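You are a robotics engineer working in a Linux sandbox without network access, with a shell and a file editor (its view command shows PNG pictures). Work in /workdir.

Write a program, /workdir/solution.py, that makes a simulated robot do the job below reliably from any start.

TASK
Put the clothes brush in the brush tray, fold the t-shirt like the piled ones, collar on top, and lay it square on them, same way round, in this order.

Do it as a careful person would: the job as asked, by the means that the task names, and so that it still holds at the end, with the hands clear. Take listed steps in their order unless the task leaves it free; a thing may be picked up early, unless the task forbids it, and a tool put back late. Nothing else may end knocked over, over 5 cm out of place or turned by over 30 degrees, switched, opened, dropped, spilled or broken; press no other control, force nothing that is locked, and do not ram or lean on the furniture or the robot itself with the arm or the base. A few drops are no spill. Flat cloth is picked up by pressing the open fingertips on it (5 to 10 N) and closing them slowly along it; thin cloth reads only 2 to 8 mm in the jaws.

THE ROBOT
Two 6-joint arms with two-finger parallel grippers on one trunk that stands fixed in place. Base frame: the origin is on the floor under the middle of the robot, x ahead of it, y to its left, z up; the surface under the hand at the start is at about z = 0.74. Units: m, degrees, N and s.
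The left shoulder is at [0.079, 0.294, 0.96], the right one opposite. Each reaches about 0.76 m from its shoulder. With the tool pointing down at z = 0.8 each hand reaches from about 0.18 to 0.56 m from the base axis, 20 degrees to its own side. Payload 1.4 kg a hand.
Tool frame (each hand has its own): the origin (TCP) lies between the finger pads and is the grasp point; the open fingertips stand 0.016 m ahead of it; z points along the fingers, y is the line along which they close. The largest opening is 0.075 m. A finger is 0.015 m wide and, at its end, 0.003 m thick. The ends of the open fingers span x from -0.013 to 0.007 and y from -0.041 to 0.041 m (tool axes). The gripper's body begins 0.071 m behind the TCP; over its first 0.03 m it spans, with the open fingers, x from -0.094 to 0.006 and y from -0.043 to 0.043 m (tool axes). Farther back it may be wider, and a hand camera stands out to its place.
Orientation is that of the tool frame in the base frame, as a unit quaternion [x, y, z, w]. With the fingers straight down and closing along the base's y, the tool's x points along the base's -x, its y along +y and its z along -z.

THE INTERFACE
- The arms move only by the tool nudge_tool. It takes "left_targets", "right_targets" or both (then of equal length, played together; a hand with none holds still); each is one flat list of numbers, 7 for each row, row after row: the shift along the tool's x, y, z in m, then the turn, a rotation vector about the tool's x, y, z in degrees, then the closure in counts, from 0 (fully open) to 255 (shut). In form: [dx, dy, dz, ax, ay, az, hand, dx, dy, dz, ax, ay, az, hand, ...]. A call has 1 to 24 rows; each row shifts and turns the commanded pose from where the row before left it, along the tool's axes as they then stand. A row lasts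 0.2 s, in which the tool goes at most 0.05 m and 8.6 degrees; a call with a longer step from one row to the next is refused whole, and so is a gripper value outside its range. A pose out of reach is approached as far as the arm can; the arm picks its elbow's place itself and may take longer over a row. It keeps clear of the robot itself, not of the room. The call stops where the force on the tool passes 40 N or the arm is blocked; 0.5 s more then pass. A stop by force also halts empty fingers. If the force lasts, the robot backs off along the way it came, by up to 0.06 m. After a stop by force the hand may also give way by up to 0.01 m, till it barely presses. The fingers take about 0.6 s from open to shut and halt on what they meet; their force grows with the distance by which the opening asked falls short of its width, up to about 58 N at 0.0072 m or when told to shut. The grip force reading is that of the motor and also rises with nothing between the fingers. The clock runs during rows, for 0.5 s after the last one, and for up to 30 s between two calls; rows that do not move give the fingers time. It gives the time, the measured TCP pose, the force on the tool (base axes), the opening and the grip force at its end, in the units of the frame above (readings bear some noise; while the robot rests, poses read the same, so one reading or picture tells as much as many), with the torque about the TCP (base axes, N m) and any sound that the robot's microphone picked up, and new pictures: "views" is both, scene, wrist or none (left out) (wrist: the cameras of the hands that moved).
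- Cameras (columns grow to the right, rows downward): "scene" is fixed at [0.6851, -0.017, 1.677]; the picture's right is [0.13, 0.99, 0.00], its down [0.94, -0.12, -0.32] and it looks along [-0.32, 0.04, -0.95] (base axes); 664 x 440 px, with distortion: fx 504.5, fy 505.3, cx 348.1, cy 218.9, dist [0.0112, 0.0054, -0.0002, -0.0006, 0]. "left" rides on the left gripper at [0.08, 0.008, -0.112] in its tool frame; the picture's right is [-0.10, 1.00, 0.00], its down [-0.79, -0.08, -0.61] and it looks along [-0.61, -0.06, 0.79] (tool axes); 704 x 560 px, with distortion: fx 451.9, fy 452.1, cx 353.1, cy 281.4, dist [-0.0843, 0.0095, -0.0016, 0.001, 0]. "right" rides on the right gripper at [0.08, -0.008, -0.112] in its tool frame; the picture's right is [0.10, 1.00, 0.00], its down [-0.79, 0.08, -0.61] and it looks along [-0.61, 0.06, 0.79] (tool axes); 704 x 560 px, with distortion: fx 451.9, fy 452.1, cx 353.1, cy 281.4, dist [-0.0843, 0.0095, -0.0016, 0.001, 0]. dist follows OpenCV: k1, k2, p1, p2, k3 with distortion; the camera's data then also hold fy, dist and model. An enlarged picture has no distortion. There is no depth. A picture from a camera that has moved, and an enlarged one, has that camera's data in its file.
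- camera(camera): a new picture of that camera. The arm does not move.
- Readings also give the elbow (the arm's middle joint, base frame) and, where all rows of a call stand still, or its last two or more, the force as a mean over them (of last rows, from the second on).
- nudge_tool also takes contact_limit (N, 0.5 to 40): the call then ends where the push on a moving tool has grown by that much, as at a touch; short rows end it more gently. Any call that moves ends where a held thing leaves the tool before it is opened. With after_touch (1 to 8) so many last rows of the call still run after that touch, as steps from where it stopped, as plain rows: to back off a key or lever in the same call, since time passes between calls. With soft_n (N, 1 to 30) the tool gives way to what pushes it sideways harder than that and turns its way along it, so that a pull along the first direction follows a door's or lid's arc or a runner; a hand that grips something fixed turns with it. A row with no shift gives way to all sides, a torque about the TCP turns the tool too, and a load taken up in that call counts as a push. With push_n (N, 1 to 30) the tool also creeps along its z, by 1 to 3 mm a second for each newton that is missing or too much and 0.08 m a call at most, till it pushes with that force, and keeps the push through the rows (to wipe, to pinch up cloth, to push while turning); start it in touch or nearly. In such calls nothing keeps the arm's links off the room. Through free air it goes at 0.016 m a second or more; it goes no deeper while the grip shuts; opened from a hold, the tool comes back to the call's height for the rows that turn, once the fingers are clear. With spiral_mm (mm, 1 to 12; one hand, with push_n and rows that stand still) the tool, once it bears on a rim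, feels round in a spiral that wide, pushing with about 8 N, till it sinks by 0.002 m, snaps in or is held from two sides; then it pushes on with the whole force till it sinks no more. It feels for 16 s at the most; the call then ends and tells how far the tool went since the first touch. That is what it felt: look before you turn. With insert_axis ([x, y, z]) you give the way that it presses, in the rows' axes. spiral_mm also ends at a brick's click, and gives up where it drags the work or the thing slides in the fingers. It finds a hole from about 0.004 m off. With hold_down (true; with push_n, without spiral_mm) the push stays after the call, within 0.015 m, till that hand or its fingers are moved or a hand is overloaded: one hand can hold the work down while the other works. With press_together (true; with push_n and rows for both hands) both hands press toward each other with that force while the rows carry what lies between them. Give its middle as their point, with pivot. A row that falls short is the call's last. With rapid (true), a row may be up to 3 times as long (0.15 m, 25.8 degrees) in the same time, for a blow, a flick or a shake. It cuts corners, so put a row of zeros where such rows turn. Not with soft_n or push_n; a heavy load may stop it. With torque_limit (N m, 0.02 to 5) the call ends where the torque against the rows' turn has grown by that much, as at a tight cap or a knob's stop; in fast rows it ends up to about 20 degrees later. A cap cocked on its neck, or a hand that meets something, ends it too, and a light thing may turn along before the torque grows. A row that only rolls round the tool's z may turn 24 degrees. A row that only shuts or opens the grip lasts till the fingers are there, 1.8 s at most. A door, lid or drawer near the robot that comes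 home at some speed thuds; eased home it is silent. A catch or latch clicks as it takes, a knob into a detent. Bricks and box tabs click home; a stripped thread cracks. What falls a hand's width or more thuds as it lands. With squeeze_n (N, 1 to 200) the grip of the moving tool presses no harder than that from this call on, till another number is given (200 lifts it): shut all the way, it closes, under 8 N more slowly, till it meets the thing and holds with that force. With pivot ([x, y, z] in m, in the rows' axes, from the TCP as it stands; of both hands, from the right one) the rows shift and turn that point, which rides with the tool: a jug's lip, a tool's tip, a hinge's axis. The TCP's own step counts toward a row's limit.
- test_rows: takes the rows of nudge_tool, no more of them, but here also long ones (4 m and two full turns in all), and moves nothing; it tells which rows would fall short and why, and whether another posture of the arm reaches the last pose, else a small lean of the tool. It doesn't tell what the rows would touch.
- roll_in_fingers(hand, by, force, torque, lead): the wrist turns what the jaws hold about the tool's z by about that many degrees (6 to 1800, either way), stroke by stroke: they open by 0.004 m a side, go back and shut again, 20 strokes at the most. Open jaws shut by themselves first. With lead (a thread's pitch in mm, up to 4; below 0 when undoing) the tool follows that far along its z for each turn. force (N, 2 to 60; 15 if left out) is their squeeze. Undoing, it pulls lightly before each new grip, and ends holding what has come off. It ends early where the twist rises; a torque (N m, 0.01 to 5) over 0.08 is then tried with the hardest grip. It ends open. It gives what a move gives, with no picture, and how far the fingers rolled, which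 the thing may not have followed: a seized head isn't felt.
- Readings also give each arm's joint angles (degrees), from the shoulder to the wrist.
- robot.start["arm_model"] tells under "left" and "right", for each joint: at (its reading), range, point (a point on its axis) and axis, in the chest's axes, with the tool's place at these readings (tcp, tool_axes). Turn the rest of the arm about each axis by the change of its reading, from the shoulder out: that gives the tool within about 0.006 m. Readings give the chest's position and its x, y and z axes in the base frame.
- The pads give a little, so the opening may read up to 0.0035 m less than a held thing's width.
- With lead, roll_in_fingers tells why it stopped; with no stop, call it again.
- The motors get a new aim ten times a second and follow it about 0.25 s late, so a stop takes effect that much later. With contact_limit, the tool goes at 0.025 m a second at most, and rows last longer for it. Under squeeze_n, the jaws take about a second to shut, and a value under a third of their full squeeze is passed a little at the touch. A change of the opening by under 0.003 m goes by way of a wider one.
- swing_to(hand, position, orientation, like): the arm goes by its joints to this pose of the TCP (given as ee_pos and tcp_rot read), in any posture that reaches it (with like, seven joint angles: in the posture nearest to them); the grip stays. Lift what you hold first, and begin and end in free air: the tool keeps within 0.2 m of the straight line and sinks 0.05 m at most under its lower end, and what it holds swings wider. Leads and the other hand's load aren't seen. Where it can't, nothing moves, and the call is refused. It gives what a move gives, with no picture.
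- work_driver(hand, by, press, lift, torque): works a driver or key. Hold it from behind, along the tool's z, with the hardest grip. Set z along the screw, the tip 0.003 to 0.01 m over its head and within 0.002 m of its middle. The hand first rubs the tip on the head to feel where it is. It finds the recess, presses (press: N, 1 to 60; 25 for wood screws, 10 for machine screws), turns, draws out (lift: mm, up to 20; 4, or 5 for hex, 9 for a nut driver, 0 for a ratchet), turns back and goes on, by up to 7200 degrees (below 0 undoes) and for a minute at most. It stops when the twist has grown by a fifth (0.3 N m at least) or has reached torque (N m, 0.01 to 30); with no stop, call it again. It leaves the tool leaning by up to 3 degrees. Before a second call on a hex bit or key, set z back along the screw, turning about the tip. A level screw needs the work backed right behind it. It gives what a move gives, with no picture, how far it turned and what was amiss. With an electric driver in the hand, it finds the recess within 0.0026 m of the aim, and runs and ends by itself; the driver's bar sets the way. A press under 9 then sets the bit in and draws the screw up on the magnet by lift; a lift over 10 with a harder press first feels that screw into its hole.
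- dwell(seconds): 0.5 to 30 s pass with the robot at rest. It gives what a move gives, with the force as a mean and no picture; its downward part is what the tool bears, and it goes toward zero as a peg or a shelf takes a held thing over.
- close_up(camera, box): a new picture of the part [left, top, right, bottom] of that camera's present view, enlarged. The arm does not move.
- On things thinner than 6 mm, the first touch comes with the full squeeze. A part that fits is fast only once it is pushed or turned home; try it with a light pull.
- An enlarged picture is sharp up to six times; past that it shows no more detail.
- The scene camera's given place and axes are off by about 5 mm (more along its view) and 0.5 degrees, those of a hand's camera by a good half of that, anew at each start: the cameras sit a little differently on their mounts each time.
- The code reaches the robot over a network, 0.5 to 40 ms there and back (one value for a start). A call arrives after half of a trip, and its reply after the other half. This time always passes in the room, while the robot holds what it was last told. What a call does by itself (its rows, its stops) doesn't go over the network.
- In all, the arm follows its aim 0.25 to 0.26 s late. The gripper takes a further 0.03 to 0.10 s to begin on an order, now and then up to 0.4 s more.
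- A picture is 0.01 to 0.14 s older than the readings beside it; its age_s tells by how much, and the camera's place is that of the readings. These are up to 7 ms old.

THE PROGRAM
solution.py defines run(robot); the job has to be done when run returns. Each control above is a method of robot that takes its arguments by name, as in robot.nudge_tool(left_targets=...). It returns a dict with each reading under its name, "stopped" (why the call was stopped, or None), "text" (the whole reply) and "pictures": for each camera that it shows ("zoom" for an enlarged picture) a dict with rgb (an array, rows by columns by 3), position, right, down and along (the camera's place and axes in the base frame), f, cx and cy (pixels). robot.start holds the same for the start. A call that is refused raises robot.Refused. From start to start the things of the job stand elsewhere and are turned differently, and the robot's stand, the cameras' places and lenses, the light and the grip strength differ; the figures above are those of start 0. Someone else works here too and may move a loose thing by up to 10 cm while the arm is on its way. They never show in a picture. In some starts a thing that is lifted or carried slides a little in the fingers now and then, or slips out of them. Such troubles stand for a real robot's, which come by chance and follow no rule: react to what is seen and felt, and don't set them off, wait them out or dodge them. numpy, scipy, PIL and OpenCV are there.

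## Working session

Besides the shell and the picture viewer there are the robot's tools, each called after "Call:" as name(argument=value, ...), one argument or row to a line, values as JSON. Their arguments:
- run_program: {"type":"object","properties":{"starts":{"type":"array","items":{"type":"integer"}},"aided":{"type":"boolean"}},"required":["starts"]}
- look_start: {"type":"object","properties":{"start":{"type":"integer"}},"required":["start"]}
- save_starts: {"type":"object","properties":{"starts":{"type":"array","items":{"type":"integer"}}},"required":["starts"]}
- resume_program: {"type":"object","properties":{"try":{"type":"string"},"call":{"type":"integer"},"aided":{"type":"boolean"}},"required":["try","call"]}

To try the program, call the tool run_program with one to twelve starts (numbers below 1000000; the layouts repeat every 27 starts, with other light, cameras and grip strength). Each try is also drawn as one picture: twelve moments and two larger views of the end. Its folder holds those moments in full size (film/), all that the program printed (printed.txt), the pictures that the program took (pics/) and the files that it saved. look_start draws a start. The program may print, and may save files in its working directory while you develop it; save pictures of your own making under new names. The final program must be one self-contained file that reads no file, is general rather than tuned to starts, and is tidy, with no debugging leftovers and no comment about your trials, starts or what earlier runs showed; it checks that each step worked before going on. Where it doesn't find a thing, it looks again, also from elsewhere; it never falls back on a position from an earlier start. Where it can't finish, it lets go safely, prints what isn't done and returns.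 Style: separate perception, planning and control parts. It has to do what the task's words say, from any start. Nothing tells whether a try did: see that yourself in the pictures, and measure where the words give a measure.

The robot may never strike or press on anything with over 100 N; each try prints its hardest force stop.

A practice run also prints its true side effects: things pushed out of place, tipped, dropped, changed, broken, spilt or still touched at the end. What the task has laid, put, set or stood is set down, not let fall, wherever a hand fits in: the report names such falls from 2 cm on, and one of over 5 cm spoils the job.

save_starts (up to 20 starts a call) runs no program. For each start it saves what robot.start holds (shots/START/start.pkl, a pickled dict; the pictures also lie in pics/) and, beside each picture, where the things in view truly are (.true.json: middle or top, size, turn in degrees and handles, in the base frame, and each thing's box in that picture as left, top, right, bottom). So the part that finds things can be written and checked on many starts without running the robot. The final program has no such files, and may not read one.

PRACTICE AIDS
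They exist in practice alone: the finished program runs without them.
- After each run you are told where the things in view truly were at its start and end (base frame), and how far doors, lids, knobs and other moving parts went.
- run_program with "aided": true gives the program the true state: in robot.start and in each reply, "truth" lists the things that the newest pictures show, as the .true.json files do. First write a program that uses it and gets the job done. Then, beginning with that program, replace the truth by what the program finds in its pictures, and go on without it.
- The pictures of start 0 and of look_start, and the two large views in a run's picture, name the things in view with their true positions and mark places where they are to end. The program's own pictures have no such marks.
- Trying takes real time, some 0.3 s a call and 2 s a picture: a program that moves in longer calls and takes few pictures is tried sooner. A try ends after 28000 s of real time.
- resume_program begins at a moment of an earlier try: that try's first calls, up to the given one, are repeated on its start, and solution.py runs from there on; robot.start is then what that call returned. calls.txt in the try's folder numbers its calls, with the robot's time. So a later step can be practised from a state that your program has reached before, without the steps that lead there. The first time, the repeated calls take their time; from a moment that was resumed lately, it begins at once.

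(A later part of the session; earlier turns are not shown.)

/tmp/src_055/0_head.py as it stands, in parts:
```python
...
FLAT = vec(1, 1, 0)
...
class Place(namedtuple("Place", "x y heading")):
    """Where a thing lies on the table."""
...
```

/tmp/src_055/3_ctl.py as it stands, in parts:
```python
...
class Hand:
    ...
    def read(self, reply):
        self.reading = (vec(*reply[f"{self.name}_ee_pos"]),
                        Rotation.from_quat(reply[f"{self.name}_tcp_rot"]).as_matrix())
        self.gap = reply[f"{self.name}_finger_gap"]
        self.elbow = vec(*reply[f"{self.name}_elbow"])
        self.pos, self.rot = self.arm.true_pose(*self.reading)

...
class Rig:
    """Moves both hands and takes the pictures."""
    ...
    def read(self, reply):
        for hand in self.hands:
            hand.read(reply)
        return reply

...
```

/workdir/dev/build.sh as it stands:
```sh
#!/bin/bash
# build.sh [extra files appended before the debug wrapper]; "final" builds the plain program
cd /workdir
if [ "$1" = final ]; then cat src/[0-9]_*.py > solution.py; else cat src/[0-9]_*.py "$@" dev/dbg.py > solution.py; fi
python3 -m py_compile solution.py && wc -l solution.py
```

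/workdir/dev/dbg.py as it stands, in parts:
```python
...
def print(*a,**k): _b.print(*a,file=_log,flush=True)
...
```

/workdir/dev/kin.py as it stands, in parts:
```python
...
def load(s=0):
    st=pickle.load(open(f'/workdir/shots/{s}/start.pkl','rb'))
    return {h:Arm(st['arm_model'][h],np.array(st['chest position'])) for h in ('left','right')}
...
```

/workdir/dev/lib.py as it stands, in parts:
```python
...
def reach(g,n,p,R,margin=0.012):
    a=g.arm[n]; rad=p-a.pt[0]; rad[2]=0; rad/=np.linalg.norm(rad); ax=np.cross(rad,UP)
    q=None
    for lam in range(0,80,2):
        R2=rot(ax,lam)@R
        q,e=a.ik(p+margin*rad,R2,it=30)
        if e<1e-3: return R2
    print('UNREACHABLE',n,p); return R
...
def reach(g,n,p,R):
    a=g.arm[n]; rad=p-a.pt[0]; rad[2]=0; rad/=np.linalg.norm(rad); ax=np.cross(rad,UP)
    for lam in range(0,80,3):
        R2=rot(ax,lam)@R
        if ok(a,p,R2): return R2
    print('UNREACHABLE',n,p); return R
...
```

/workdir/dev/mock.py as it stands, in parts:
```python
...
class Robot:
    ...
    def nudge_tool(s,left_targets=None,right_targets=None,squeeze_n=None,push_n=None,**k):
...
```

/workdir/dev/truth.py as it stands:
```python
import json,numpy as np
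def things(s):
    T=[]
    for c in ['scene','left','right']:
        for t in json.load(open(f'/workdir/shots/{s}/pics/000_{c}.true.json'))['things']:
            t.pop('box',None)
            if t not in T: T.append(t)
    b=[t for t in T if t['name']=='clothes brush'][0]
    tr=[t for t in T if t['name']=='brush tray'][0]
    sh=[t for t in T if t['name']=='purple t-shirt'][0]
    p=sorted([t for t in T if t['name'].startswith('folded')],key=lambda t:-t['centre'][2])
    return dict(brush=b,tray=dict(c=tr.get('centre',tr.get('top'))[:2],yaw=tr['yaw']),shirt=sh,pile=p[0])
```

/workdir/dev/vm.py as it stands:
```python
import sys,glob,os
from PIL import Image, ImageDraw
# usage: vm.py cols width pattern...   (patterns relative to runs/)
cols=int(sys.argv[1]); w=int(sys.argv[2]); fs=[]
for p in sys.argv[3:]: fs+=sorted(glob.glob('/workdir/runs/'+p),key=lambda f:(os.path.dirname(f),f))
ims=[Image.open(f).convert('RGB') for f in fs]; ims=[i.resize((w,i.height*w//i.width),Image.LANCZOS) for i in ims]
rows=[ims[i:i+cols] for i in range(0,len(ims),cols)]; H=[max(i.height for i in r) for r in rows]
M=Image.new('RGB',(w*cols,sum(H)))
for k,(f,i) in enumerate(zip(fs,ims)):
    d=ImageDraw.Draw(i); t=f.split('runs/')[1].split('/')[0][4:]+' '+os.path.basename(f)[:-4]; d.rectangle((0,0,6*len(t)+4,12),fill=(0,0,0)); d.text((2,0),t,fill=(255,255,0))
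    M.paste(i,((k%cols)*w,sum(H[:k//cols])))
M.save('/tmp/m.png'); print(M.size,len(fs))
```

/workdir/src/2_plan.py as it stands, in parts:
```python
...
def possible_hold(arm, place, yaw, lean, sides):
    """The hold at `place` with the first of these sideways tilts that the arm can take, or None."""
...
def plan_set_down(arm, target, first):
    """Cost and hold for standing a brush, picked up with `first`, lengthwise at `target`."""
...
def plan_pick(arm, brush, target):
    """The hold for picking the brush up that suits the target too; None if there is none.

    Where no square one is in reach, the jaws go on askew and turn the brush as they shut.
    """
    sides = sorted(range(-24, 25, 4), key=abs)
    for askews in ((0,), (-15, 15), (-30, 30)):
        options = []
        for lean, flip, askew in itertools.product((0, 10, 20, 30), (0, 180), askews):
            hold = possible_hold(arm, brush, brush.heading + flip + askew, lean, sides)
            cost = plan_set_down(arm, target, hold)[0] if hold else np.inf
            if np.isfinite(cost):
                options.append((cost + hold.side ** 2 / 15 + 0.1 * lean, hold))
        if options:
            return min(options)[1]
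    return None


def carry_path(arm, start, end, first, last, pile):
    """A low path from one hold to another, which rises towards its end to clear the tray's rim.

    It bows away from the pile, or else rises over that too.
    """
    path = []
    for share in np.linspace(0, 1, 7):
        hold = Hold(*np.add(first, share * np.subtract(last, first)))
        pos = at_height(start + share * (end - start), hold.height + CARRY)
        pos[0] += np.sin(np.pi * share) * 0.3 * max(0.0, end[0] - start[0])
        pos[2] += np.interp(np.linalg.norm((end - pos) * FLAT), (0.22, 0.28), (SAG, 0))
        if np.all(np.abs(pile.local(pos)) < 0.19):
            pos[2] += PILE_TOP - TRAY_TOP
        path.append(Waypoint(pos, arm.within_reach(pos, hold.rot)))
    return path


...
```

```bash
cd /workdir; sed -n '/===== stow/,$p' runs/057_start193/log.txt | cut -c1-170 | head -70; cat > /tmp/c2.py <<'EOF'
import sys; sys.path.insert(0,'/workdir/dev')
exec(open('/workdir/dev/off.py').read())
st=pickle.load(open('/workdir/shots/4/start.pkl','rb'))
class R: start=st
rig=Rig(R); arm=rig.right.arm
t=things(193%27); tr=Place(*t['tray']['c'],t['tray']['yaw'])
b=Place(0.647,-0.001,-51)
for lean in (0,10,20,30,36,42):
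  print(lean,[ (a,h and h.side, h and round(plan_set_down(arm,tr,h)[0],1)) for a in (0,15,30,45) for h in [possible_hold(arm,b,b.heading+a,lean,sorted(range(-48,49,4),key=abs))]])
EOF
python3 /tmp/c2.py
```

```text
===== stow_brush [] after call 21
     plan_pick [-24.  20.  20.] [-82.  20.  36.]
     plan_pick [-24.  20.  20.] [-82.  20.  36.]
[22] swing <fly<sight_brush<reach_for_brush t=18.4 real=33 
       r [0.493 0.079 0.901] e[-4  0  1] a2 F[-6 -5 -1] gap 0.075
[23] nudge <sight_brush<reach_for_brush<carry_brush t=19.3 real=34 
       r [0.491 0.077 0.829] e[-7 -1  1] a2 F[-1 -1  2] gap 0.075
[24] cam right <sight_brush<reach_for_brush<carry_brush
     fit BRUSH (0.520 0.086 -24.0) -> (0.527 0.090 -23.4) 0.91
[25] nudge <reach_for_brush<carry_brush<stow_brush t=20.8 real=40 
       r [0.526 0.096 0.776] e[-1  2  3] a1 F[-8 -6  1] gap 0.0642
[26] nudge <seize<carry_brush<stow_brush t=23.1 real=55 
       r [0.529 0.094 0.813] e[ 2  0 -6] a0 F[ 1  0 -3] gap 0.045
[27] nudge <carry_brush<stow_brush<experiment t=25.2 real=58 
       r [ 0.673 -0.061  0.835] e[-4 -5 -6] a2 F[-2 -1 -2] gap 0.045
[28] cam scene <carry_brush<stow_brush<experiment
        TRUE clothes brush {'centre': [0.672, -0.056, 0.817], 'yaw': -52.0, 'tilt': 16}
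        TRUE purple t-shirt {'centre': [0.519, 0.19, 0.742], 'corners': [[0.646, 0.465, 0.742], [0.259, 0.372, 0.742], [0.26, 0.007, 0.742], [0.646, -0.084, 0.742]], 'top
     fit TRAY (0.719 -0.205 97.8) -> (0.719 -0.205 97.8) 1.00
     fit TRAY (0.719 -0.205 97.8) -> (0.720 -0.206 98.2) 1.00
[29] nudge <carry_brush<stow_brush<experiment t=27.0 real=62 
       r [ 0.712 -0.204  0.837] e[-2  2 -6] a2 F[ 7  1 -4] gap 0.045
[30] cam scene <carry_brush<stow_brush<experiment
        TRUE clothes brush {'centre': [0.714, -0.196, 0.818], 'yaw': -82.0, 'tilt': 20}
     fit TRAY (0.719 -0.205 97.8) -> (0.719 -0.203 97.8) 0.97
     fit TRAY (0.719 -0.205 97.8) -> (0.719 -0.204 98.0) 0.97
[31] nudge <carry_brush<stow_brush<experiment t=27.9 real=64 
       r [ 0.709 -0.208  0.809] e[-6  0 -4] a2 F[0 0 1] gap 0.045
[32] nudge <carry_brush<stow_brush<experiment t=29.0 real=66 
       r [ 0.718 -0.205  0.783] e[0 1 3] a1 F[-9 -3  4] gap 0.045
[33] nudge <set_gap<unhand<carry_brush t=30.0 real=67 
       r [ 0.719 -0.205  0.782] e[1 2 2] a1 F[-10  -2   3] gap 0.05
[34] nudge <unhand<carry_brush<stow_brush t=31.7 real=68 
       r [ 0.738 -0.201  0.798] e[-4  1  1] a1 F[-10  -2   2] gap 0.0749
[35] nudge <unhand<carry_brush<stow_brush t=33.1 real=70 
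       r [ 0.703 -0.186  0.836] e[-3  1 -7] a1 F[ 8  2 -1] gap 0.0749
[36] nudge <rise<park<stow_brush t=33.8 real=71 
       r [ 0.711 -0.182  0.878] e[ 5  5 -2] a1 F[ 1 -1 -1] gap 0.0749
[37] swing <fly<park<stow_brush t=35.3 real=72 
       r [ 0.241 -0.544  0.949] e[ 1 -4 -1] a3 F[ 2 -2  1] gap 0.0749
[38] cam scene <locate<stow_brush<experiment
        TRUE clothes brush {'centre': [0.738, -0.194, 0.761], 'yaw': -80.0, 'tilt': 0}
     fit TRAY (0.719 -0.205 97.8) -> (0.720 -0.205 98.1) 1.00
[39] cam scene <locate<stow_brush<experiment
     fit BRUSH (0.520 -0.060 0.0) -> (0.737 -0.193 -78.7) 0.99
0 [(0, 40, 26.7), (15, None, None), (30, None, None), (45, None, None)]
10 [(0, 36, 27.7), (15, 44, 27.7), (30, None, None), (45, None, None)]
20 [(0, 36, 27.7), (15, 36, 27.7), (30, 40, 26.7), (45, None, None)]
30 [(0, 36, 27.7), (15, 32, 29.7), (30, 32, 29.7), (45, 36, 27.7)]
36 [(0, 32, 29.7), (15, 28, 32.9), (30, 28, 32.9), (45, 28, 32.9)]
42 [(0, 36, 34.7), (15, 28, 40.9), (30, 20, 53.7), (45, 16, 63.3)]
```

```bash
cd /workdir; cp /tmp/src_055/* src/; cat > /tmp/x_peek.py <<'EOF'
def experiment(robot):
    s=robot.start
    print({k:s[k] for k in s if k.startswith('right_')}); print([ (t['name'],t.get('centre'),t.get('yaw'),t.get('tilt')) for t in s.get('truth') or [] if 'brush' in t['name']])
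    for i in range(4):
        r=robot.r.nudge_tool(right_targets=[0,0,0,0,0,0,255]*3,views='both')
        print(r['clock'],r['right_finger_gap'],r['right_grasp_force'],r['right_ee_pos'],[ (t['name'],t.get('centre'),t.get('yaw'),t.get('tilt')) for t in r.get('truth') or [] if t['name']=='clothes brush'])
EOF
dev/build.sh /tmp/x_peek.py
```

```text
1402 solution.py
```

Call:
resume_program(
  try="056_start193",
  call=26,
  aided=true,
)

```text
start 193: the program ran to its end; ended at 28 s after 4 calls; force stops 0; side effects: vt brush is still touched; picture: runs/058_start193/film.png
truly, at the start (base frame, m): clothes brush middle [0.52, 0.09, 0.761], turned -25.0 degrees; brush tray top [0.721, -0.203, 0.744], turned -82.0 degrees; purple t-shirt middle [0.519, 0.19, 0.742], its own corners (two of the hem, then the upper outer ends) [[0.259, 0.008, 0.742], [0.259, 0.372, 0.743], [0.646, 0.465, 0.743], [0.646, -0.085, 0.743]], the middle of its top edge [0.743, 0.19, 0.742], 100% lying open; folded purple t-shirt middle [0.378, -0.247, 0.792], turned -90.0 degrees; folded purple t-shirt middle [0.378, -0.246, 0.771], turned -88.0 degrees; folded purple t-shirt middle [0.382, -0.253, 0.75], turned -91.0 degrees
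truly, at the end (base frame, m): clothes brush middle [0.522, 0.097, 0.793], turned -24.0 degrees; brush tray top [0.721, -0.203, 0.744], turned -82.0 degrees; purple t-shirt middle [0.519, 0.19, 0.742], its own corners (two of the hem, then the upper outer ends) [[0.26, 0.007, 0.742], [0.259, 0.372, 0.743], [0.646, 0.465, 0.742], [0.645, -0.084, 0.742]], the middle of its top edge [0.743, 0.19, 0.742], 100% lying open; brush tray middle [0.721, -0.203, 0.752], turned -82.0 degrees; folded purple t-shirt middle [0.378, -0.247, 0.792], turned -90.0 degrees; folded purple t-shirt middle [0.378, -0.246, 0.771], turned -88.0 degrees; folded purple t-shirt middle [0.382, -0.253, 0.75], turned -91.0 degrees
```

```bash
cd /workdir; cut -c1-700 runs/058_start193/log.txt; ls runs/058_start193/pics; python3 dev/vm.py 2 500 '058_start193/pics/*right.png'
```

```text
{'right_ee_pos': [0.5299, 0.1014, 0.815], 'right_tcp_rot': [0.249, 0.932, 0.143, 0.223], 'right_contact_force': [-0.1, 0.2, -2.7], 'right_ft_torque': [0.02, -0.03, -0.06], 'right_finger_gap': 0.0446, 'right_grasp_force': 15.4, 'right_joint angles': [39.8, 67.5, 0.0, 41.6, 42.2, 101.1, 66.9], 'right_elbow': [0.2637, -0.1307, 1.0585]}
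[('clothes brush', [0.524, 0.099, 0.793], -24.0, 3), ('brush tray', None, -82.0, None), ('brush tray', [0.721, -0.203, 0.752], -82.0, 0)]
24.1 0.0446 16.1 [0.5284, 0.1002, 0.8144] [('clothes brush', [0.522, 0.097, 0.792], -24.0, 3)]
25.3 0.0446 15.9 [0.5285, 0.1003, 0.8147] [('clothes brush', [0.522, 0.097, 0.793], -24.0, 3)]
26.5 0.0446 15.7 [0.5286, 0.1003, 0.8149] [('clothes brush', [0.522, 0.097, 0.793], -24.0, 3)]
27.7 0.0446 15.9 [0.5284, 0.1003, 0.8148] [('clothes brush', [0.522, 0.097, 0.793], -24.0, 3)]
031_right.json
031_right.png
031_scene.json
031_scene.png
032_right.json
032_right.png
032_scene.json
032_scene.png
033_right.json
033_right.png
033_scene.json
033_scene.png
034_right.json
034_right.png
034_scene.json
034_scene.png
(1000, 794) 4
```

View /tmp/m.png

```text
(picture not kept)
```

```bash
cd /workdir; diff -r src /tmp/src_055 && echo src unchanged; dev/build.sh final; cmp solution.py /tmp/solution_055.py && echo final restored; ls runs | tail -3; for d in runs/053_start* runs/052_start168 runs/041_start10; do echo $d; grep -E 'plan_pick|TRUE clothes|<seize' -A1 $d/log.txt | grep -E 'plan_pick|TRUE clothes|gap' | cut -c1-120 | sed -n '2,7p'; done 2>/dev/null | head -110
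```

```text
src unchanged
1284 solution.py
final restored
056_start200
057_start193
058_start193
runs/053_start112
       r [0.529 0.102 0.827] e[1 2 3] a1 F[-3 -2  0] gap 0.0443
        TRUE clothes brush {'centre': [0.524, 0.094, 0.797], 'yaw': -24.0, 'tilt': 1}
        TRUE clothes brush {'centre': [0.524, 0.095, 0.798], 'yaw': -24.0, 'tilt': 1}
        TRUE clothes brush {'centre': [0.637, -0.01, 0.797], 'yaw': -37.0, 'tilt': 10}
        TRUE clothes brush {'centre': [0.671, -0.056, 0.798], 'yaw': -44.0, 'tilt': 13}
        TRUE clothes brush {'centre': [0.672, -0.056, 0.798], 'yaw': -44.0, 'tilt': 13}
runs/053_start131
       r [0.474 0.043 0.812] e[ 2  0 -5] a0 F[ 1  0 -3] gap 0.0447
        TRUE clothes brush {'centre': [0.459, 0.033, 0.788], 'yaw': -13.0, 'tilt': 4}
        TRUE clothes brush {'centre': [0.46, 0.033, 0.788], 'yaw': -13.0, 'tilt': 4}
        TRUE clothes brush {'centre': [0.581, -0.082, 0.807], 'yaw': -38.0, 'tilt': 5}
        TRUE clothes brush {'centre': [0.613, -0.139, 0.801], 'yaw': -51.0, 'tilt': 6}
runs/053_start133
       r [0.528 0.11  0.827] e[3 2 2] a1 F[-6 -6 -1] gap 0.0446
        TRUE clothes brush {'centre': [0.521, 0.1, 0.794], 'yaw': -4.0, 'tilt': 1}
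        TRUE clothes brush {'centre': [0.522, 0.1, 0.795], 'yaw': -4.0, 'tilt': 1}
        TRUE clothes brush {'centre': [0.576, -0.021, 0.793], 'yaw': -32.0, 'tilt': 1}
        TRUE clothes brush {'centre': [0.6, -0.08, 0.796], 'yaw': -47.0, 'tilt': 2}
runs/053_start142
       r [0.52  0.111 0.83 ] e[ 1  1 -3] a1 F[-2 -1 -3] gap 0.0426
        TRUE clothes brush {'centre': [0.517, 0.102, 0.785], 'yaw': -15.0, 'tilt': 3}
        TRUE clothes brush {'centre': [0.518, 0.102, 0.784], 'yaw': -15.0, 'tilt': 4}
        TRUE clothes brush {'centre': [0.604, -0.001, 0.791], 'yaw': 3.0, 'tilt': 4}
        TRUE clothes brush {'centre': [0.627, -0.055, 0.789], 'yaw': 13.0, 'tilt': 4}
        TRUE clothes brush {'centre': [0.627, -0.054, 0.789], 'yaw': 13.0, 'tilt': 4}
runs/053_start145
       r [0.472 0.095 0.81 ] e[ 0  1 -2] a0 F[ 7  7 -2] gap 0.0426
        TRUE clothes brush {'centre': [0.463, 0.087, 0.793], 'yaw': -24.0, 'tilt': 1}
        TRUE clothes brush {'centre': [0.592, -0.019, 0.803], 'yaw': -33.0, 'tilt': 8}
        TRUE clothes brush {'centre': [0.636, -0.076, 0.803], 'yaw': -38.0, 'tilt': 11}
runs/053_start146
       r [0.472 0.104 0.828] e[ 3  2 -1] a1 F[-3 -3 -1] gap 0.0417
        TRUE clothes brush {'centre': [0.459, 0.09, 0.783], 'yaw': -26.0, 'tilt': 6}
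        TRUE clothes brush {'centre': [0.46, 0.09, 0.782], 'yaw': -26.0, 'tilt': 6}
        TRUE clothes brush {'centre': [0.525, -0.032, 0.778], 'yaw': 5.0, 'tilt': 5}
        TRUE clothes brush {'centre': [0.547, -0.091, 0.778], 'yaw': 21.0, 'tilt': 5}
        TRUE clothes brush {'centre': [0.547, -0.091, 0.778], 'yaw': 22.0, 'tilt': 5}
runs/053_start149
       r [0.465 0.146 0.817] e[-2 -1 -4] a1 F[ 6  7 -2] gap 0.0419
        TRUE clothes brush {'centre': [0.459, 0.13, 0.791], 'yaw': 2.0, 'tilt': 3}
        TRUE clothes brush {'centre': [0.459, 0.131, 0.791], 'yaw': 2.0, 'tilt': 3}
        TRUE clothes brush {'centre': [0.541, 0.02, 0.805], 'yaw': -21.0, 'tilt': 4}
        TRUE clothes brush {'centre': [0.541, 0.019, 0.805], 'yaw': -21.0, 'tilt': 4}
        TRUE clothes brush {'centre': [0.563, -0.042, 0.8], 'yaw': -34.0, 'tilt': 3}
runs/053_start153
       r [0.477 0.149 0.826] e[-1  0 -6] a0 F[-1 -1 -3] gap 0.0451
        TRUE clothes brush {'centre': [0.468, 0.14, 0.785], 'yaw': -22.0, 'tilt': 1}
        TRUE clothes brush {'centre': [0.558, 0.018, 0.79], 'yaw': -43.0, 'tilt': 1}
        TRUE clothes brush {'centre': [0.593, -0.041, 0.793], 'yaw': -54.0, 'tilt': 2}
        TRUE clothes brush {'centre': [0.592, -0.041, 0.793], 'yaw': -54.0, 'tilt': 2}
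runs/053_start156
       r [0.473 0.167 0.829] e[ 0  1 -4] a0 F[ 6  8 -2] gap 0.0445
        TRUE clothes brush {'centre': [0.468, 0.159, 0.792], 'yaw': -8.0, 'tilt': 1}
        TRUE clothes brush {'centre': [0.52, 0.04, 0.789], 'yaw': -31.0, 'tilt': 3}
        TRUE clothes brush {'centre': [0.52, 0.04, 0.789], 'yaw': -32.0, 'tilt': 3}
        TRUE clothes brush {'centre': [0.537, -0.017, 0.792], 'yaw': -45.0, 'tilt': 2}
        TRUE clothes brush {'centre': [0.537, -0.017, 0.793], 'yaw': -45.0, 'tilt': 2}
runs/053_start163
       r [0.475 0.1   0.826] e[ 2  1 -5] a1 F[ 0  2 -3] gap 0.0422
        TRUE clothes brush {'centre': [0.467, 0.099, 0.785], 'yaw': -21.0, 'tilt': 5}
        TRUE clothes brush {'centre': [0.468, 0.099, 0.785], 'yaw': -21.0, 'tilt': 5}
        TRUE clothes brush {'centre': [0.574, -0.028, 0.797], 'yaw': -45.0, 'tilt': 9}
        TRUE clothes brush {'centre': [0.573, -0.028, 0.797], 'yaw': -45.0, 'tilt': 9}
        TRUE clothes brush {'centre': [0.605, -0.092, 0.797], 'yaw': -59.0, 'tilt': 11}
runs/053_start166
       r [0.523 0.09  0.821] e[-1  1 -5] a1 F[ 0  0 -4] gap 0.0448
        TRUE clothes brush {'centre': [0.52, 0.091, 0.802], 'yaw': -25.0, 'tilt': 2}
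        TRUE clothes brush {'centre': [0.52, 0.091, 0.803], 'yaw': -25.0, 'tilt': 2}
        TRUE clothes brush {'centre': [0.633, -0.006, 0.805], 'yaw': -44.0, 'tilt': 10}
        TRUE clothes brush {'centre': [0.669, -0.054, 0.794], 'yaw': -53.0, 'tilt': 14}
        TRUE clothes brush {'centre': [0.669, -0.054, 0.794], 'yaw': -53.0, 'tilt': 15}
runs/053_start168
       r [0.47  0.052 0.809] e[ 3  2 -2] a1 F[-2  0 -3] gap 0.0418
        TRUE clothes brush {'centre': [0.47, 0.04, 0.779], 'yaw': -26.0, 'tilt': 4}
        TRUE clothes brush {'centre': [0.529, -0.071, 0.787], 'yaw': -102.0, 'tilt': 10}
        TRUE clothes brush {'centre': [0.548, -0.122, 0.78], 'yaw': -142.0, 'tilt': 14}
runs/052_start168
       r [0.468 0.05  0.809] e[ 1  1 -4] a0 F[ 5  5 -3] gap 0.0416
        TRUE clothes brush {'centre': [0.556, -0.131, 0.786], 'yaw': -52.0, 'tilt': 4}
        TRUE clothes brush {'centre': [0.554, -0.146, 0.781], 'yaw': -54.0, 'tilt': 5}
        TRUE clothes brush {'centre': [0.554, -0.146, 0.78], 'yaw': -54.0, 'tilt': 5}
        TRUE clothes brush {'centre': [0.559, -0.165, 0.781], 'yaw': -57.0, 'tilt': 5}
        TRUE clothes brush {'centre': [0.564, -0.183, 0.782], 'yaw': -60.0, 'tilt': 5}
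runs/041_start10
     plan_pick [-25.  30.   4.] [-52.  30.  16.]
     plan_pick [-25.  30.   4.] [-52.  30.  16.]
       r [0.473 0.09  0.814] e[0 0 0] a0 F[ 4  4 -1] gap 0.0414
        TRUE clothes brush {'centre': [0.552, 0.011, 0.761], 'yaw': -30.0, 'tilt': 0}
     plan_pick [-30.  30.   8.] [-52.  30.  16.]
     plan_pick [-30.  30.   8.] [-52.  30.  16.]
```

```bash
cd /workdir; cat > dev/grip.py <<'EOF'
import sys,glob,re
# grip.py TRY: TCP height over the brush's top (mm) before the jaws shut and at each later picture while held
for d in sorted(glob.glob('/workdir/runs/%s_start*'%sys.argv[1])):
    L=open(d+'/log.txt').read().split('\n'); out=[]; z=None; held=False; t0=0; what=''
    for l in L:
        m=re.match(r'\[(\d+)\] \w+ <(\S+) t=([\d.]+)',l)
        if m: what=m.group(2).split('<')[0]; dt=float(m.group(3))-t0; t0=float(m.group(3))
        m=re.match(r'\s+r \[\s*(\S+)\s+(\S+)\s+(\S+)\s*\].*gap (\S+)',l)
        if m:
            z=float(m.group(3)); gap=float(m.group(4))
            if what=='reach_for_brush': out.append('| pre %+.0f'%((z-0.779)*1e3))
            if what=='seize': held=True; out.append('(%.1fs gap %.1f)'%(dt,gap*1e3))
            if what in('set_gap','unhand'): held=False
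        m=re.search(r'plan_pick \[(.*?)\]',l)
        if m and not out: out.append('[%s]'%' '.join('%4s'%x.rstrip('.') for x in m.group(1).split()))
        m=re.search(r"TRUE clothes brush .*'centre': \[(\S+), (\S+), (\S+)\].*'tilt': (\d+)",l)
        if m and held: out.append('%+.0f/%s'%((z-float(m.group(3))-0.018)*1e3,m.group(4)))
    print(d.split('_start')[1],*out)
EOF
python3 dev/grip.py 053; python3 dev/grip.py 041;  python3 dev/grip.py 040; ls runs | awk -F_ '{print $1}' | uniq -c | tr '\n' ' '; ls /tmp/x_*.py
```

```text
112 | pre -6 (3.8s gap 44.3) -7/1 -8/1 +2/10 +1/13 +1/13
131 | pre -5 (2.3s gap 44.7) +12/4 +12/4 -5/5 -4/6
133 | pre -4 (3.7s gap 44.6) +0/1 -1/1 +0/1 -1/2
142 | pre -3 (3.7s gap 42.6) +7/3 +8/4 +10/4 +10/4 +10/4
145 | pre -9 (2.6s gap 42.6) -1/1 -4/8 -4/11
146 | pre -9 (2.3s gap 41.7) +10/6 +11/6 +14/5 +14/5 +14/5
149 | pre -5 (4.2s gap 41.9) -1/3 -1/3 -5/4 -5/4 -6/3
153 | pre -3 (4.1s gap 45.1) +9/1 +8/1 +7/2 +7/2
156 | pre -1 (4.3s gap 44.5) +7/1 +6/3 +6/3 +3/2 +2/2
163 | pre -7 (3.7s gap 42.2) +9/5 +9/5 +5/9 +5/9 +4/11
166 | pre -4 (3.7s gap 44.8) -1/2 -2/2 -1/10 +1/14 +1/15
168 | pre -9 (2.4s gap 41.8) +14/4 +10/10 +11/14
0 [ 154    0  -20] | pre -5 (3.7s gap 44.4) -3/4 -7/6
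10 [ -25   30    4] | pre -9 (3.1s gap 41.4) | pre -9 (2.4s gap 43.8) -7/6 -5/6
112 [ -24   30   12] | pre -7 (4.0s gap 43.9) -8/15 -6/20
116 [  -0   10   12] | pre -7 (2.4s gap 44.0) -5/6 -8/9
20 [ 156    0  -20] | pre -7 (3.7s gap 45.1) -4/2 -5/2
23 [ -12   10    8] | pre -8 (2.3s gap 42.6) -13/10 -13/15
31 [ 155    0  -20] | pre -5 (3.7s gap 43.7) -7/21 -7/23
4 [ -26   20   20] | pre -2 (2.4s gap 44.7) -4/17 -2/20
7 [ -13   30   12] | pre -4 (3.8s gap 43.4) -7/4 -8/10
116
      1 003       1 004       1 005       1 006       1 007       1 008       1 009       1 010       1 011       1 012       1 013       1 014       1 015       1 016       1 017       1 018       1 019       1 020       1 021       3 022       6 023       6 024       3 025       3 026       1 027       1 028       6 029       9 032       9 033       6 034      10 035       9 036       2 037       1 038       1 039       1 040       9 041      10 042       4 043       6 044       6 045      12 046       2 047       6 048      12 049      12 050      12 051       1 052      12 053       9 054      12 055      12 056       1 057       1 058 /tmp/x_a.py
/tmp/x_b.py
/tmp/x_brush.py
/tmp/x_g.py
/tmp/x_peek.py
/tmp/x_r.py
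/tmp/x_slide.py
/tmp/x_tray.py
/tmp/x_v3.py
```

```bash
cd /workdir; cat /tmp/x_g.py; for s in 131 146; do sed -n '/<reach_for_brush<carry/,/<unhand/p' runs/053_start$s/log.txt | grep -v -E 'fit TRAY|purple' | cut -c1-130 | tail -32; done; grep -n -A8 'def seize' runs/041_start10/solution.py runs/053_start131/solution.py | cut -d/ -f3- | cut -c1-150
```

```text
def experiment(robot):
    r=robot.r; s=robot.start; R=Rotation.from_quat(s['right_tcp_rot']).as_matrix(); up=R.T@UP
    def rows(*spec): return [float(x) for dz,g in spec for x in (*(up*dz),0,0,0,g)]
    def show(tag,rep):
        c=r.camera(camera='scene'); T={t['name']:t for t in c['truth']}
        b=T.get('clothes brush',{}); sh=T['purple t-shirt']
        _b.print(tag,rep['clock'],rep['right_ee_pos'],rep['right_finger_gap'],rep['right_grasp_force'],rep['stopped'],b.get('centre'),b.get('tilt'),sh['centre'],sh['lies_open'])
    deeper,squeeze,wait=VARIANT
    if deeper: show('down',r.nudge_tool(right_targets=rows((-deeper,37))))
    show('lift',r.nudge_tool(right_targets=rows(*[(0.001,255)]*wait,(0.003,255),(0.004,255),(0.008,255),(0.015,255),(0.015,255)),squeeze_n=squeeze))
solution.py:821:    def seize(self, hand):
solution.py-822-        """Shut the jaws on the brush and lift it at once, before its bristles work on the cloth."""
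solution.py-823-        hand.aim = hand.aim._replace(gap=0.0)
solution.py-824-        lifts = np.cumsum([1, 1, 1, 1, 3, 4, 8, 13, 13]) / 1000
solution.py-825-        self.move({hand: [Waypoint(hand.aim.pos + lift * UP) for lift in lifts]}, squeeze_n=20)
solution.py-826-        return hand.gap > BRUSH_GAP
solution.py-827-
solution.py-828-    def unhand(self, hand):
solution.py-829-        """Let go of the brush and draw the fingers back along their length.
--
solution.py:869:    def seize(self, hand):
solution.py-870-        """Shut the jaws on the brush and lift it at once, before its bristles work on the cloth."""
solution.py-871-        hand.aim = hand.aim._replace(gap=0.0)
solution.py-872-        lifts = np.cumsum([1, 1, 1, 1, 3, 4, 8, 13, 13]) / 1000
solution.py-873-        self.move({hand: [Waypoint(hand.aim.pos + lift * UP) for lift in lifts]}, squeeze_n=20)
solution.py-874-        return hand.gap > BRUSH_GAP
solution.py-875-
solution.py-876-    def unhand(self, hand):
solution.py-877-        """Let go of the brush and draw the fingers back along their length.
```

```bash
cd /workdir; for s in 131 146; do sed -n '/===== stow/,$p' runs/053_start$s/log.txt | grep -v -E 'fit TRAY|purple' | cut -c1-130 | sed -n '6,34p'; done; grep -l 'x_g\|VARIANT' runs/*/solution.py | tr '\n' ' '; for f in $(grep -l 'VARIANT' runs/*/solution.py); do grep -h '^VARIANT' $f; cat $(dirname $f)/printed.txt; done
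```

```text
runs/040_start116/solution.py VARIANT=(0.007,20,4)
down 51.7 [0.4679, 0.0846, 0.7715] 0.0644 0.0 None [0.478, 0.089, 0.761] 0 [0.469, 0.14, 0.742] 1.0
lift 55.7 [0.4698, 0.0862, 0.8154] 0.0433 16.6 None [0.477, 0.093, 0.803] 3 [0.469, 0.14, 0.742] 1.0
```

```bash
cd /workdir; for s in 131 146; do grep -v -E 'fit TRAY|purple' runs/053_start$s/log.txt | sed -n '/^\[2[45]\]/,$p' | cut -c1-130 | sed -n '1,26p'; echo; done; grep -B2 -A25 'def experiment' runs/053_start131/solution.py | head -50; cat runs/039_*/printed.txt | head; ls -d runs/03[7-9]* runs/040*
```

```text
[24] cam right <sight_brush<reach_for_brush<experiment
     fit BRUSH (0.468 0.032 -12.4) -> (0.474 0.040 -13.2) 1.00
[25] nudge <reach_for_brush<experiment t=20.6 real=49 
       r [0.47  0.041 0.774] e[-3 -2  3] a1 F[-8 -5  1] gap 0.0639
[26] nudge <seize<experiment t=22.9 real=78 
       r [0.474 0.043 0.812] e[ 2  0 -5] a0 F[ 1  0 -3] gap 0.0447
HOLD (-13.200000000000005, 0, 16) 0
[27] nudge <experiment t=23.7 real=81 
       r [0.469 0.041 0.818] e[-3 -2  0] a1 F[ 0  0 -1] gap 0.0447
[28] cam scene <experiment
        TRUE clothes brush {'centre': [0.459, 0.033, 0.788], 'yaw': -13.0, 'tilt': 4}
[29] cam right <experiment
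        TRUE clothes brush {'centre': [0.46, 0.033, 0.788], 'yaw': -13.0, 'tilt': 4}
[30] nudge <experiment t=25.1 real=86 
       r [ 0.579 -0.078  0.82 ] e[-1 -3  1] a1 F[-8 -3  0] gap 0.0447
[31] cam scene <experiment
        TRUE clothes brush {'centre': [0.581, -0.082, 0.807], 'yaw': -38.0, 'tilt': 5}
[32] cam right <experiment
[33] nudge <experiment t=26.1 real=91 
       r [ 0.611 -0.134  0.815] e[-6  0 -4] a2 F[ 2  0 -3] gap 0.0447
[34] cam scene <experiment
        TRUE clothes brush {'centre': [0.613, -0.139, 0.801], 'yaw': -51.0, 'tilt': 6}
[35] cam right <experiment

[24] cam right <sight_brush<reach_for_brush<experiment
     fit BRUSH (0.463 0.096 -26.6) -> (0.455 0.106 -25.2) 0.84
[25] nudge <reach_for_brush<experiment t=19.8 real=47 
       r [0.467 0.098 0.77 ] e[-2 -4  1] a1 F[-5 -7  2] gap 0.0642
[26] nudge <experiment t=20.5 real=52 
       r [0.474 0.105 0.787] e[5 3 3] a2 F[-7 -7  0] gap 0.0642
[27] nudge <seize<experiment t=22.8 real=70 
       r [0.472 0.104 0.828] e[ 3  2 -1] a1 F[-3 -3 -1] gap 0.0417
HOLD (-25.199999999999985, 30, 4) 0.015
[28] nudge <experiment t=23.6 real=71 
       r [0.467 0.098 0.811] e[-2 -4 -4] a1 F[ 5  7 -1] gap 0.0417
[29] cam scene <experiment
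        TRUE clothes brush {'centre': [0.459, 0.09, 0.783], 'yaw': -26.0, 'tilt': 6}
[30] cam right <experiment
        TRUE clothes brush {'centre': [0.46, 0.09, 0.782], 'yaw': -26.0, 'tilt': 6}
[31] nudge <experiment t=25.1 real=77 
       r [ 0.537 -0.023  0.81 ] e[-1 -4 -5] a3 F[ 6  4 -1] gap 0.0417
[32] cam scene <experiment
        TRUE clothes brush {'centre': [0.525, -0.032, 0.778], 'yaw': 5.0, 'tilt': 5}
[33] cam right <experiment
[34] nudge <experiment t=26.3 real=81 
       r [ 0.56  -0.082  0.81 ] e[-2 -3 -5] a2 F[ 8  4 -2] gap 0.0417
[35] cam scene <experiment
        TRUE clothes brush {'centre': [0.547, -0.091, 0.778], 'yaw': 21.0, 'tilt': 5}
[36] cam right <experiment
        TRUE clothes brush {'centre': [0.547, -0.091, 0.778], 'yaw': 22.0, 'tilt': 5}

        print(f"Not done: {', '.join(name for name, _ in steps)} ({trouble}).")
        job.rig.let_go()
def experiment(robot):
    job=Job(robot); job.survey(); rig=job.rig; hand=rig.right
    if not plan_pick(hand.arm,job.brush,job.tray): return
    first=job.reach_for_brush(hand,job.tray)
    up=[0,0,0.008,0.015][int(abs(robot.start['left_contact_force'][0])*10)%4]
    if up: rig.move({hand:[Waypoint(hand.aim.pos+up*UP)]})
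    rig.seize(hand)
    last=plan_set_down(hand.arm,job.tray,first)[1]; end=last.over(job.tray,first)
    path=carry_path(hand.arm,hand.aim.pos,end,first,last,job.pile)
    print('HOLD',tuple(first),up)
    for k in (0,2,3):
        rig.move({hand:[path[k]]}); rig.look(); rig.look(hand)
# debugging wrapper appended to the program in development runs
import time as _time, pickle as _pickle, builtins as _b, traceback as _tb
_log=open('log.txt','w')
def print(*a,**k): _b.print(*a,file=_log,flush=True)
np.set_printoptions(precision=3,suppress=True,linewidth=200,legacy='1.25')
Place.__repr__=lambda s:'(%.3f %.3f %.1f)'%tuple(s)
class _Spy:
    def __init__(s,r): s.r=r; s.start=r.start; s.Refused=r.Refused; s.n=0; s.t0=_time.time(); s.truth=r.start.get('truth'); s.rig=None; s.last={}
    def __getattr__(s,k):
        f=getattr(s.r,k)
        def g(**kw):
            import sys
            fr=sys._getframe(1); names=[]
            while fr and len(names)<5:
{'right_ee_pos': [0.4672, 0.0837, 0.7791], 'right_tcp_rot': [0.031, 0.982, 0.083, 0.168], 'right_contact_force': [-6.5, -5.2, 1.4], 'right_ft_torque': [-0.06, 0.02, -0.04], 'right_finger_gap': 0.0644, 'right_grasp_force': 0.0, 'right_joint angles': [42.0, 64.2, 0.0, 52.7, 42.4, 96.3, 44.5], 'right_elbow': [0.2492, -0.1255, 1.0754], "right joints allow a turn about the tool's z of": [70.0, -160.0]}
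[-2. 19. 10.]
[{'name': 'clothes brush', 'centre': [0.478, 0.089, 0.761], 'size': [0.12, 0.042, 0.035], 'yaw': -3.0, 'tilt': 0, 'foot_top_z': [0.744, 0.779]}, {'name': 'brush tray', 'top': [0.658, -0.272, 0.744], 'size': [0.18, 0.09], 'yaw': -99.0}, {'name': 'brush tray', 'centre': [0.658, -0.272, 0.752], 'size': [0.19, 0.1, 0.025], 'yaw': -99.0, 'tilt': 0, 'foot_top_z': [0.74, 0.765]}]
[{'name': 'clothes brush', 'centre': [0.478, 0.089, 0.761], 'size': [0.12, 0.042, 0.035], 'yaw': -3.0, 'tilt': 0, 'foot_top_z': [0.744, 0.779]}]


runs/037_start112
runs/037_start116
runs/038_start116
runs/039_start116
runs/040_start116
```

```bash
cd /workdir; python3 - <<'EOF'
p='/workdir/src/2_plan.py'; s=open(p).read()
s=s.replace('''    sides = sorted(range(-24, 25, 4), key=abs)
    options = []
    for lean, flip in itertools.product((0, 10, 20, 30), (0, 180)):
''','''    sides = sorted(range(-32, 33, 4), key=abs)
    options = []
    for lean, flip in itertools.product((0, 10, 20, 30, 36), (0, 180)):
''')
s=s.replace('''            options.append((cost + hold.side ** 2 / 15 + 0.1 * lean, hold))
''','''            strain = max(abs(hold.side) - 24, 0) + max(lean - 30, 0)
            options.append((cost + hold.side ** 2 / 15 + 0.1 * lean + 5 * strain, hold))
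''')
s=s.replace('''    It bows away from the pile, or else rises over that too.
    """
    path = []
''','''    It bows so as to pass close by the pile, where a brush that falls is still within reach.
    """
    length = np.linalg.norm((end - start) * FLAT)
    bow = np.clip(pile.x + 0.2 - (start[0] + end[0]) / 2, -0.12 * length, 0.16 * length)
    path = []
''')
s=s.replace("pos[0] += np.sin(np.pi * share) * 0.3 * max(0.0, end[0] - start[0])","pos[0] += bow * np.sin(np.pi * share)")
open(p,'w').write(s)
EOF
cat >> /tmp/cover.py <<'EOF'
print([ '%.2f,%.2f'%tuple(things(s)['pile']['centre'][:2]) for s in range(27)])
EOF
python3 /tmp/cover.py
```

```text
 0 0.50, 0.07   10/-16/  0 | 0.52, 0.02   20/-12/  0 | 0.55,-0.04   20/-12/  0 | 0.57,-0.09   20/ -8/  0 | 0.60,-0.15   20/ -8/  0 | 0.62,-0.21   30/ -8/  0
 1 0.50, 0.02   10/  8/  0 | 0.52,-0.04    0/  8/  0 | 0.54,-0.10   30/ -8/  0 | 0.57,-0.16   30/ -8/  0 | 0.61,-0.23    0/ 12/  0 | 0.64,-0.29    0/ 16/  0
 2 0.50, 0.01    0/ -8/  0 | 0.53,-0.05   10/  4/  0 | 0.55,-0.12    0/  4/  0 | 0.57,-0.18    0/  4/  0 | 0.58,-0.25    0/  4/  0 | 0.60,-0.31    0/ -8/  0
 3 0.50, 0.08   10/ 16/  0 | 0.52, 0.02   10/ 12/  0 | 0.54,-0.03    0/ 12/  0 | 0.57,-0.08    0/ 12/  0 | 0.60,-0.13    0/ 16/  0 | 0.64,-0.19    0/ 20/  0
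 4 0.54, 0.03   20/ 16/  0 | 0.56,-0.02   20/ 12/  0 | 0.59,-0.07   20/ 16/  0 | 0.63,-0.12   20/ 20/  0 | 0.68,-0.17   20/ 28/  0 | 0.73,-0.21   NONE      
 5 0.50, 0.08   30/  8/  0 | 0.52, 0.02   30/  4/  0 | 0.55,-0.04   30/  4/  0 | 0.57,-0.10   10/  8/  0 | 0.59,-0.16    0/ 12/  0 | 0.61,-0.22    0/ 12/  0
 6 0.50,-0.03    0/  0/  0 | 0.53,-0.08    0/  0/  0 | 0.55,-0.14    0/  0/  0 | 0.56,-0.19    0/  0/  0 | 0.57,-0.25    0/  0/  0 | 0.59,-0.31    0/ -4/  0
 7 0.55, 0.04   30/  8/  0 | 0.57,-0.01   30/  0/  0 | 0.59,-0.07   30/  0/  0 | 0.62,-0.12   30/  0/  0 | 0.64,-0.17   30/ -8/  0 | 0.67,-0.22   30/-16/  0
 8 0.50,-0.00    0/ 16/  0 | 0.52,-0.06    0/  8/  0 | 0.54,-0.12    0/  8/  0 | 0.58,-0.17    0/ 12/  0 | 0.62,-0.23    0/ 16/  0 | 0.67,-0.28    0/ 24/  0
 9 0.50,-0.02   30/  0/  0 | 0.52,-0.07   30/  0/  0 | 0.55,-0.12   30/  0/  0 | 0.57,-0.17   30/  0/  0 | 0.59,-0.22   30/  0/  0 | 0.61,-0.27   30/  0/  0
10 0.50, 0.02   30/  0/  0 | 0.52,-0.03   30/  0/  0 | 0.55,-0.09   30/  0/  0 | 0.59,-0.14   30/  0/  0 | 0.64,-0.20   30/  8/  0 | 0.69,-0.25   30/ 24/  0
11 0.50, 0.03   30/  0/  0 | 0.52,-0.03   20/  0/  0 | 0.55,-0.09   20/  0/  0 | 0.56,-0.15   20/  0/  0 | 0.58,-0.21   20/  0/  0 | 0.60,-0.27    0/  4/  0
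12 0.50, 0.07   30/ 12/  0 | 0.52, 0.02    0/-12/  0 | 0.54,-0.04    0/ -8/  0 | 0.56,-0.09    0/  8/  0 | 0.58,-0.15    0/  8/  0 | 0.60,-0.21    0/  8/  0
13 0.50,-0.03    0/  0/  0 | 0.52,-0.08    0/  0/  0 | 0.54,-0.14    0/  0/  0 | 0.56,-0.19    0/  0/  0 | 0.58,-0.25    0/  0/  0 | 0.60,-0.30    0/ -4/  0
14 0.50, 0.06   30/  4/  0 | 0.52, 0.00   30/  0/  0 | 0.55,-0.06   30/  0/  0 | 0.57,-0.12    0/ -4/  0 | 0.59,-0.18    0/ -4/  0 | 0.61,-0.24    0/ -8/  0
15 0.51, 0.07   30/ 12/  0 | 0.53, 0.02    0/-12/  0 | 0.55,-0.04    0/ -8/  0 | 0.56,-0.10    0/ -8/  0 | 0.57,-0.15    0/ -8/  0 | 0.58,-0.21    0/  4/  0
16 0.50,-0.03   30/  0/  0 | 0.52,-0.08   30/  0/  0 | 0.54,-0.13   30/  0/  0 | 0.58,-0.18   30/  0/  0 | 0.62,-0.24   20/ -8/  0 | 0.67,-0.29    0/ 20/  0
17 0.50,-0.03    0/  8/  0 | 0.52,-0.09    0/  4/  0 | 0.54,-0.16    0/  4/  0 | 0.57,-0.22    0/  4/  0 | 0.61,-0.28    0/ 12/  0 | 0.65,-0.34    0/ 20/  0
18 0.50, 0.07   20/ 12/  0 | 0.52, 0.00    0/ 12/  0 | 0.55,-0.06    0/  8/  0 | 0.57,-0.13    0/  8/  0 | 0.60,-0.19    0/ 12/  0 | 0.63,-0.25    0/ 16/  0
19 0.50, 0.02    0/ -4/  0 | 0.52,-0.04    0/  0/  0 | 0.54,-0.10    0/  0/  0 | 0.56,-0.17    0/  0/  0 | 0.58,-0.23    0/  0/  0 | 0.60,-0.29    0/ -4/  0
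20 0.55, 0.01    0/-16/  0 | 0.57,-0.05    0/-12/  0 | 0.59,-0.12   20/-12/  0 | 0.61,-0.18    0/ 12/  0 | 0.63,-0.25    0/ 16/  0 | 0.66,-0.32    0/ 20/  0
21 0.50, 0.09   30/ 12/  0 | 0.52, 0.03   30/  8/  0 | 0.54,-0.03    0/ -8/  0 | 0.55,-0.09    0/ -4/  0 | 0.56,-0.15    0/ -4/  0 | 0.57,-0.21    0/ -4/  0
22 0.50, 0.07   10/ 16/  0 | 0.52, 0.02   10/ 12/  0 | 0.55,-0.03   10/ 12/  0 | 0.57,-0.08    0/ 12/  0 | 0.60,-0.13    0/ 16/  0 | 0.63,-0.18    0/ 16/  0
23 0.50,-0.03    0/ 12/  0 | 0.52,-0.09^   0/  4/  0 | 0.55,-0.14    0/  4/  0 | 0.58,-0.20    0/  8/  0 | 0.62,-0.26    0/-12/  0 | 0.67,-0.31    0/ 24/  0
24 0.55, 0.02    0/-16/  0 | 0.58,-0.03   30/ 12/  0 | 0.60,-0.09   30/ 12/  0 | 0.61,-0.14   30/ 12/  0 | 0.63,-0.20    0/-16/  0 | 0.64,-0.25    0/-16/  0
25 0.55, 0.02   20/ 16/  0 | 0.57,-0.04    0/-12/  0 | 0.59,-0.10    0/-12/  0 | 0.60,-0.16   10/ 12/  0 | 0.62,-0.22   10/ 12/  0 | 0.63,-0.28   30/-12/  0
26 0.50, 0.06    0/-12/  0 | 0.52,-0.00    0/ -8/  0 | 0.55,-0.07    0/  8/  0 | 0.57,-0.14    0/  8/  0 | 0.59,-0.20    0/  8/  0 | 0.61,-0.27    0/  8/  0
['0.33,-0.22', '0.33,-0.24', '0.34,-0.25', '0.33,-0.21', '0.38,-0.25', '0.33,-0.22', '0.33,-0.33', '0.38,-0.24', '0.33,-0.26', '0.33,-0.32', '0.33,-0.25', '0.33,-0.26', '0.33,-0.20', '0.33,-0.32', '0.33,-0.22', '0.33,-0.22', '0.33,-0.31', '0.33,-0.30', '0.33,-0.23', '0.33,-0.26', '0.38,-0.24', '0.33,-0.22', '0.33,-0.22', '0.33,-0.24', '0.38,-0.27', '0.38,-0.25', '0.33,-0.22']
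```

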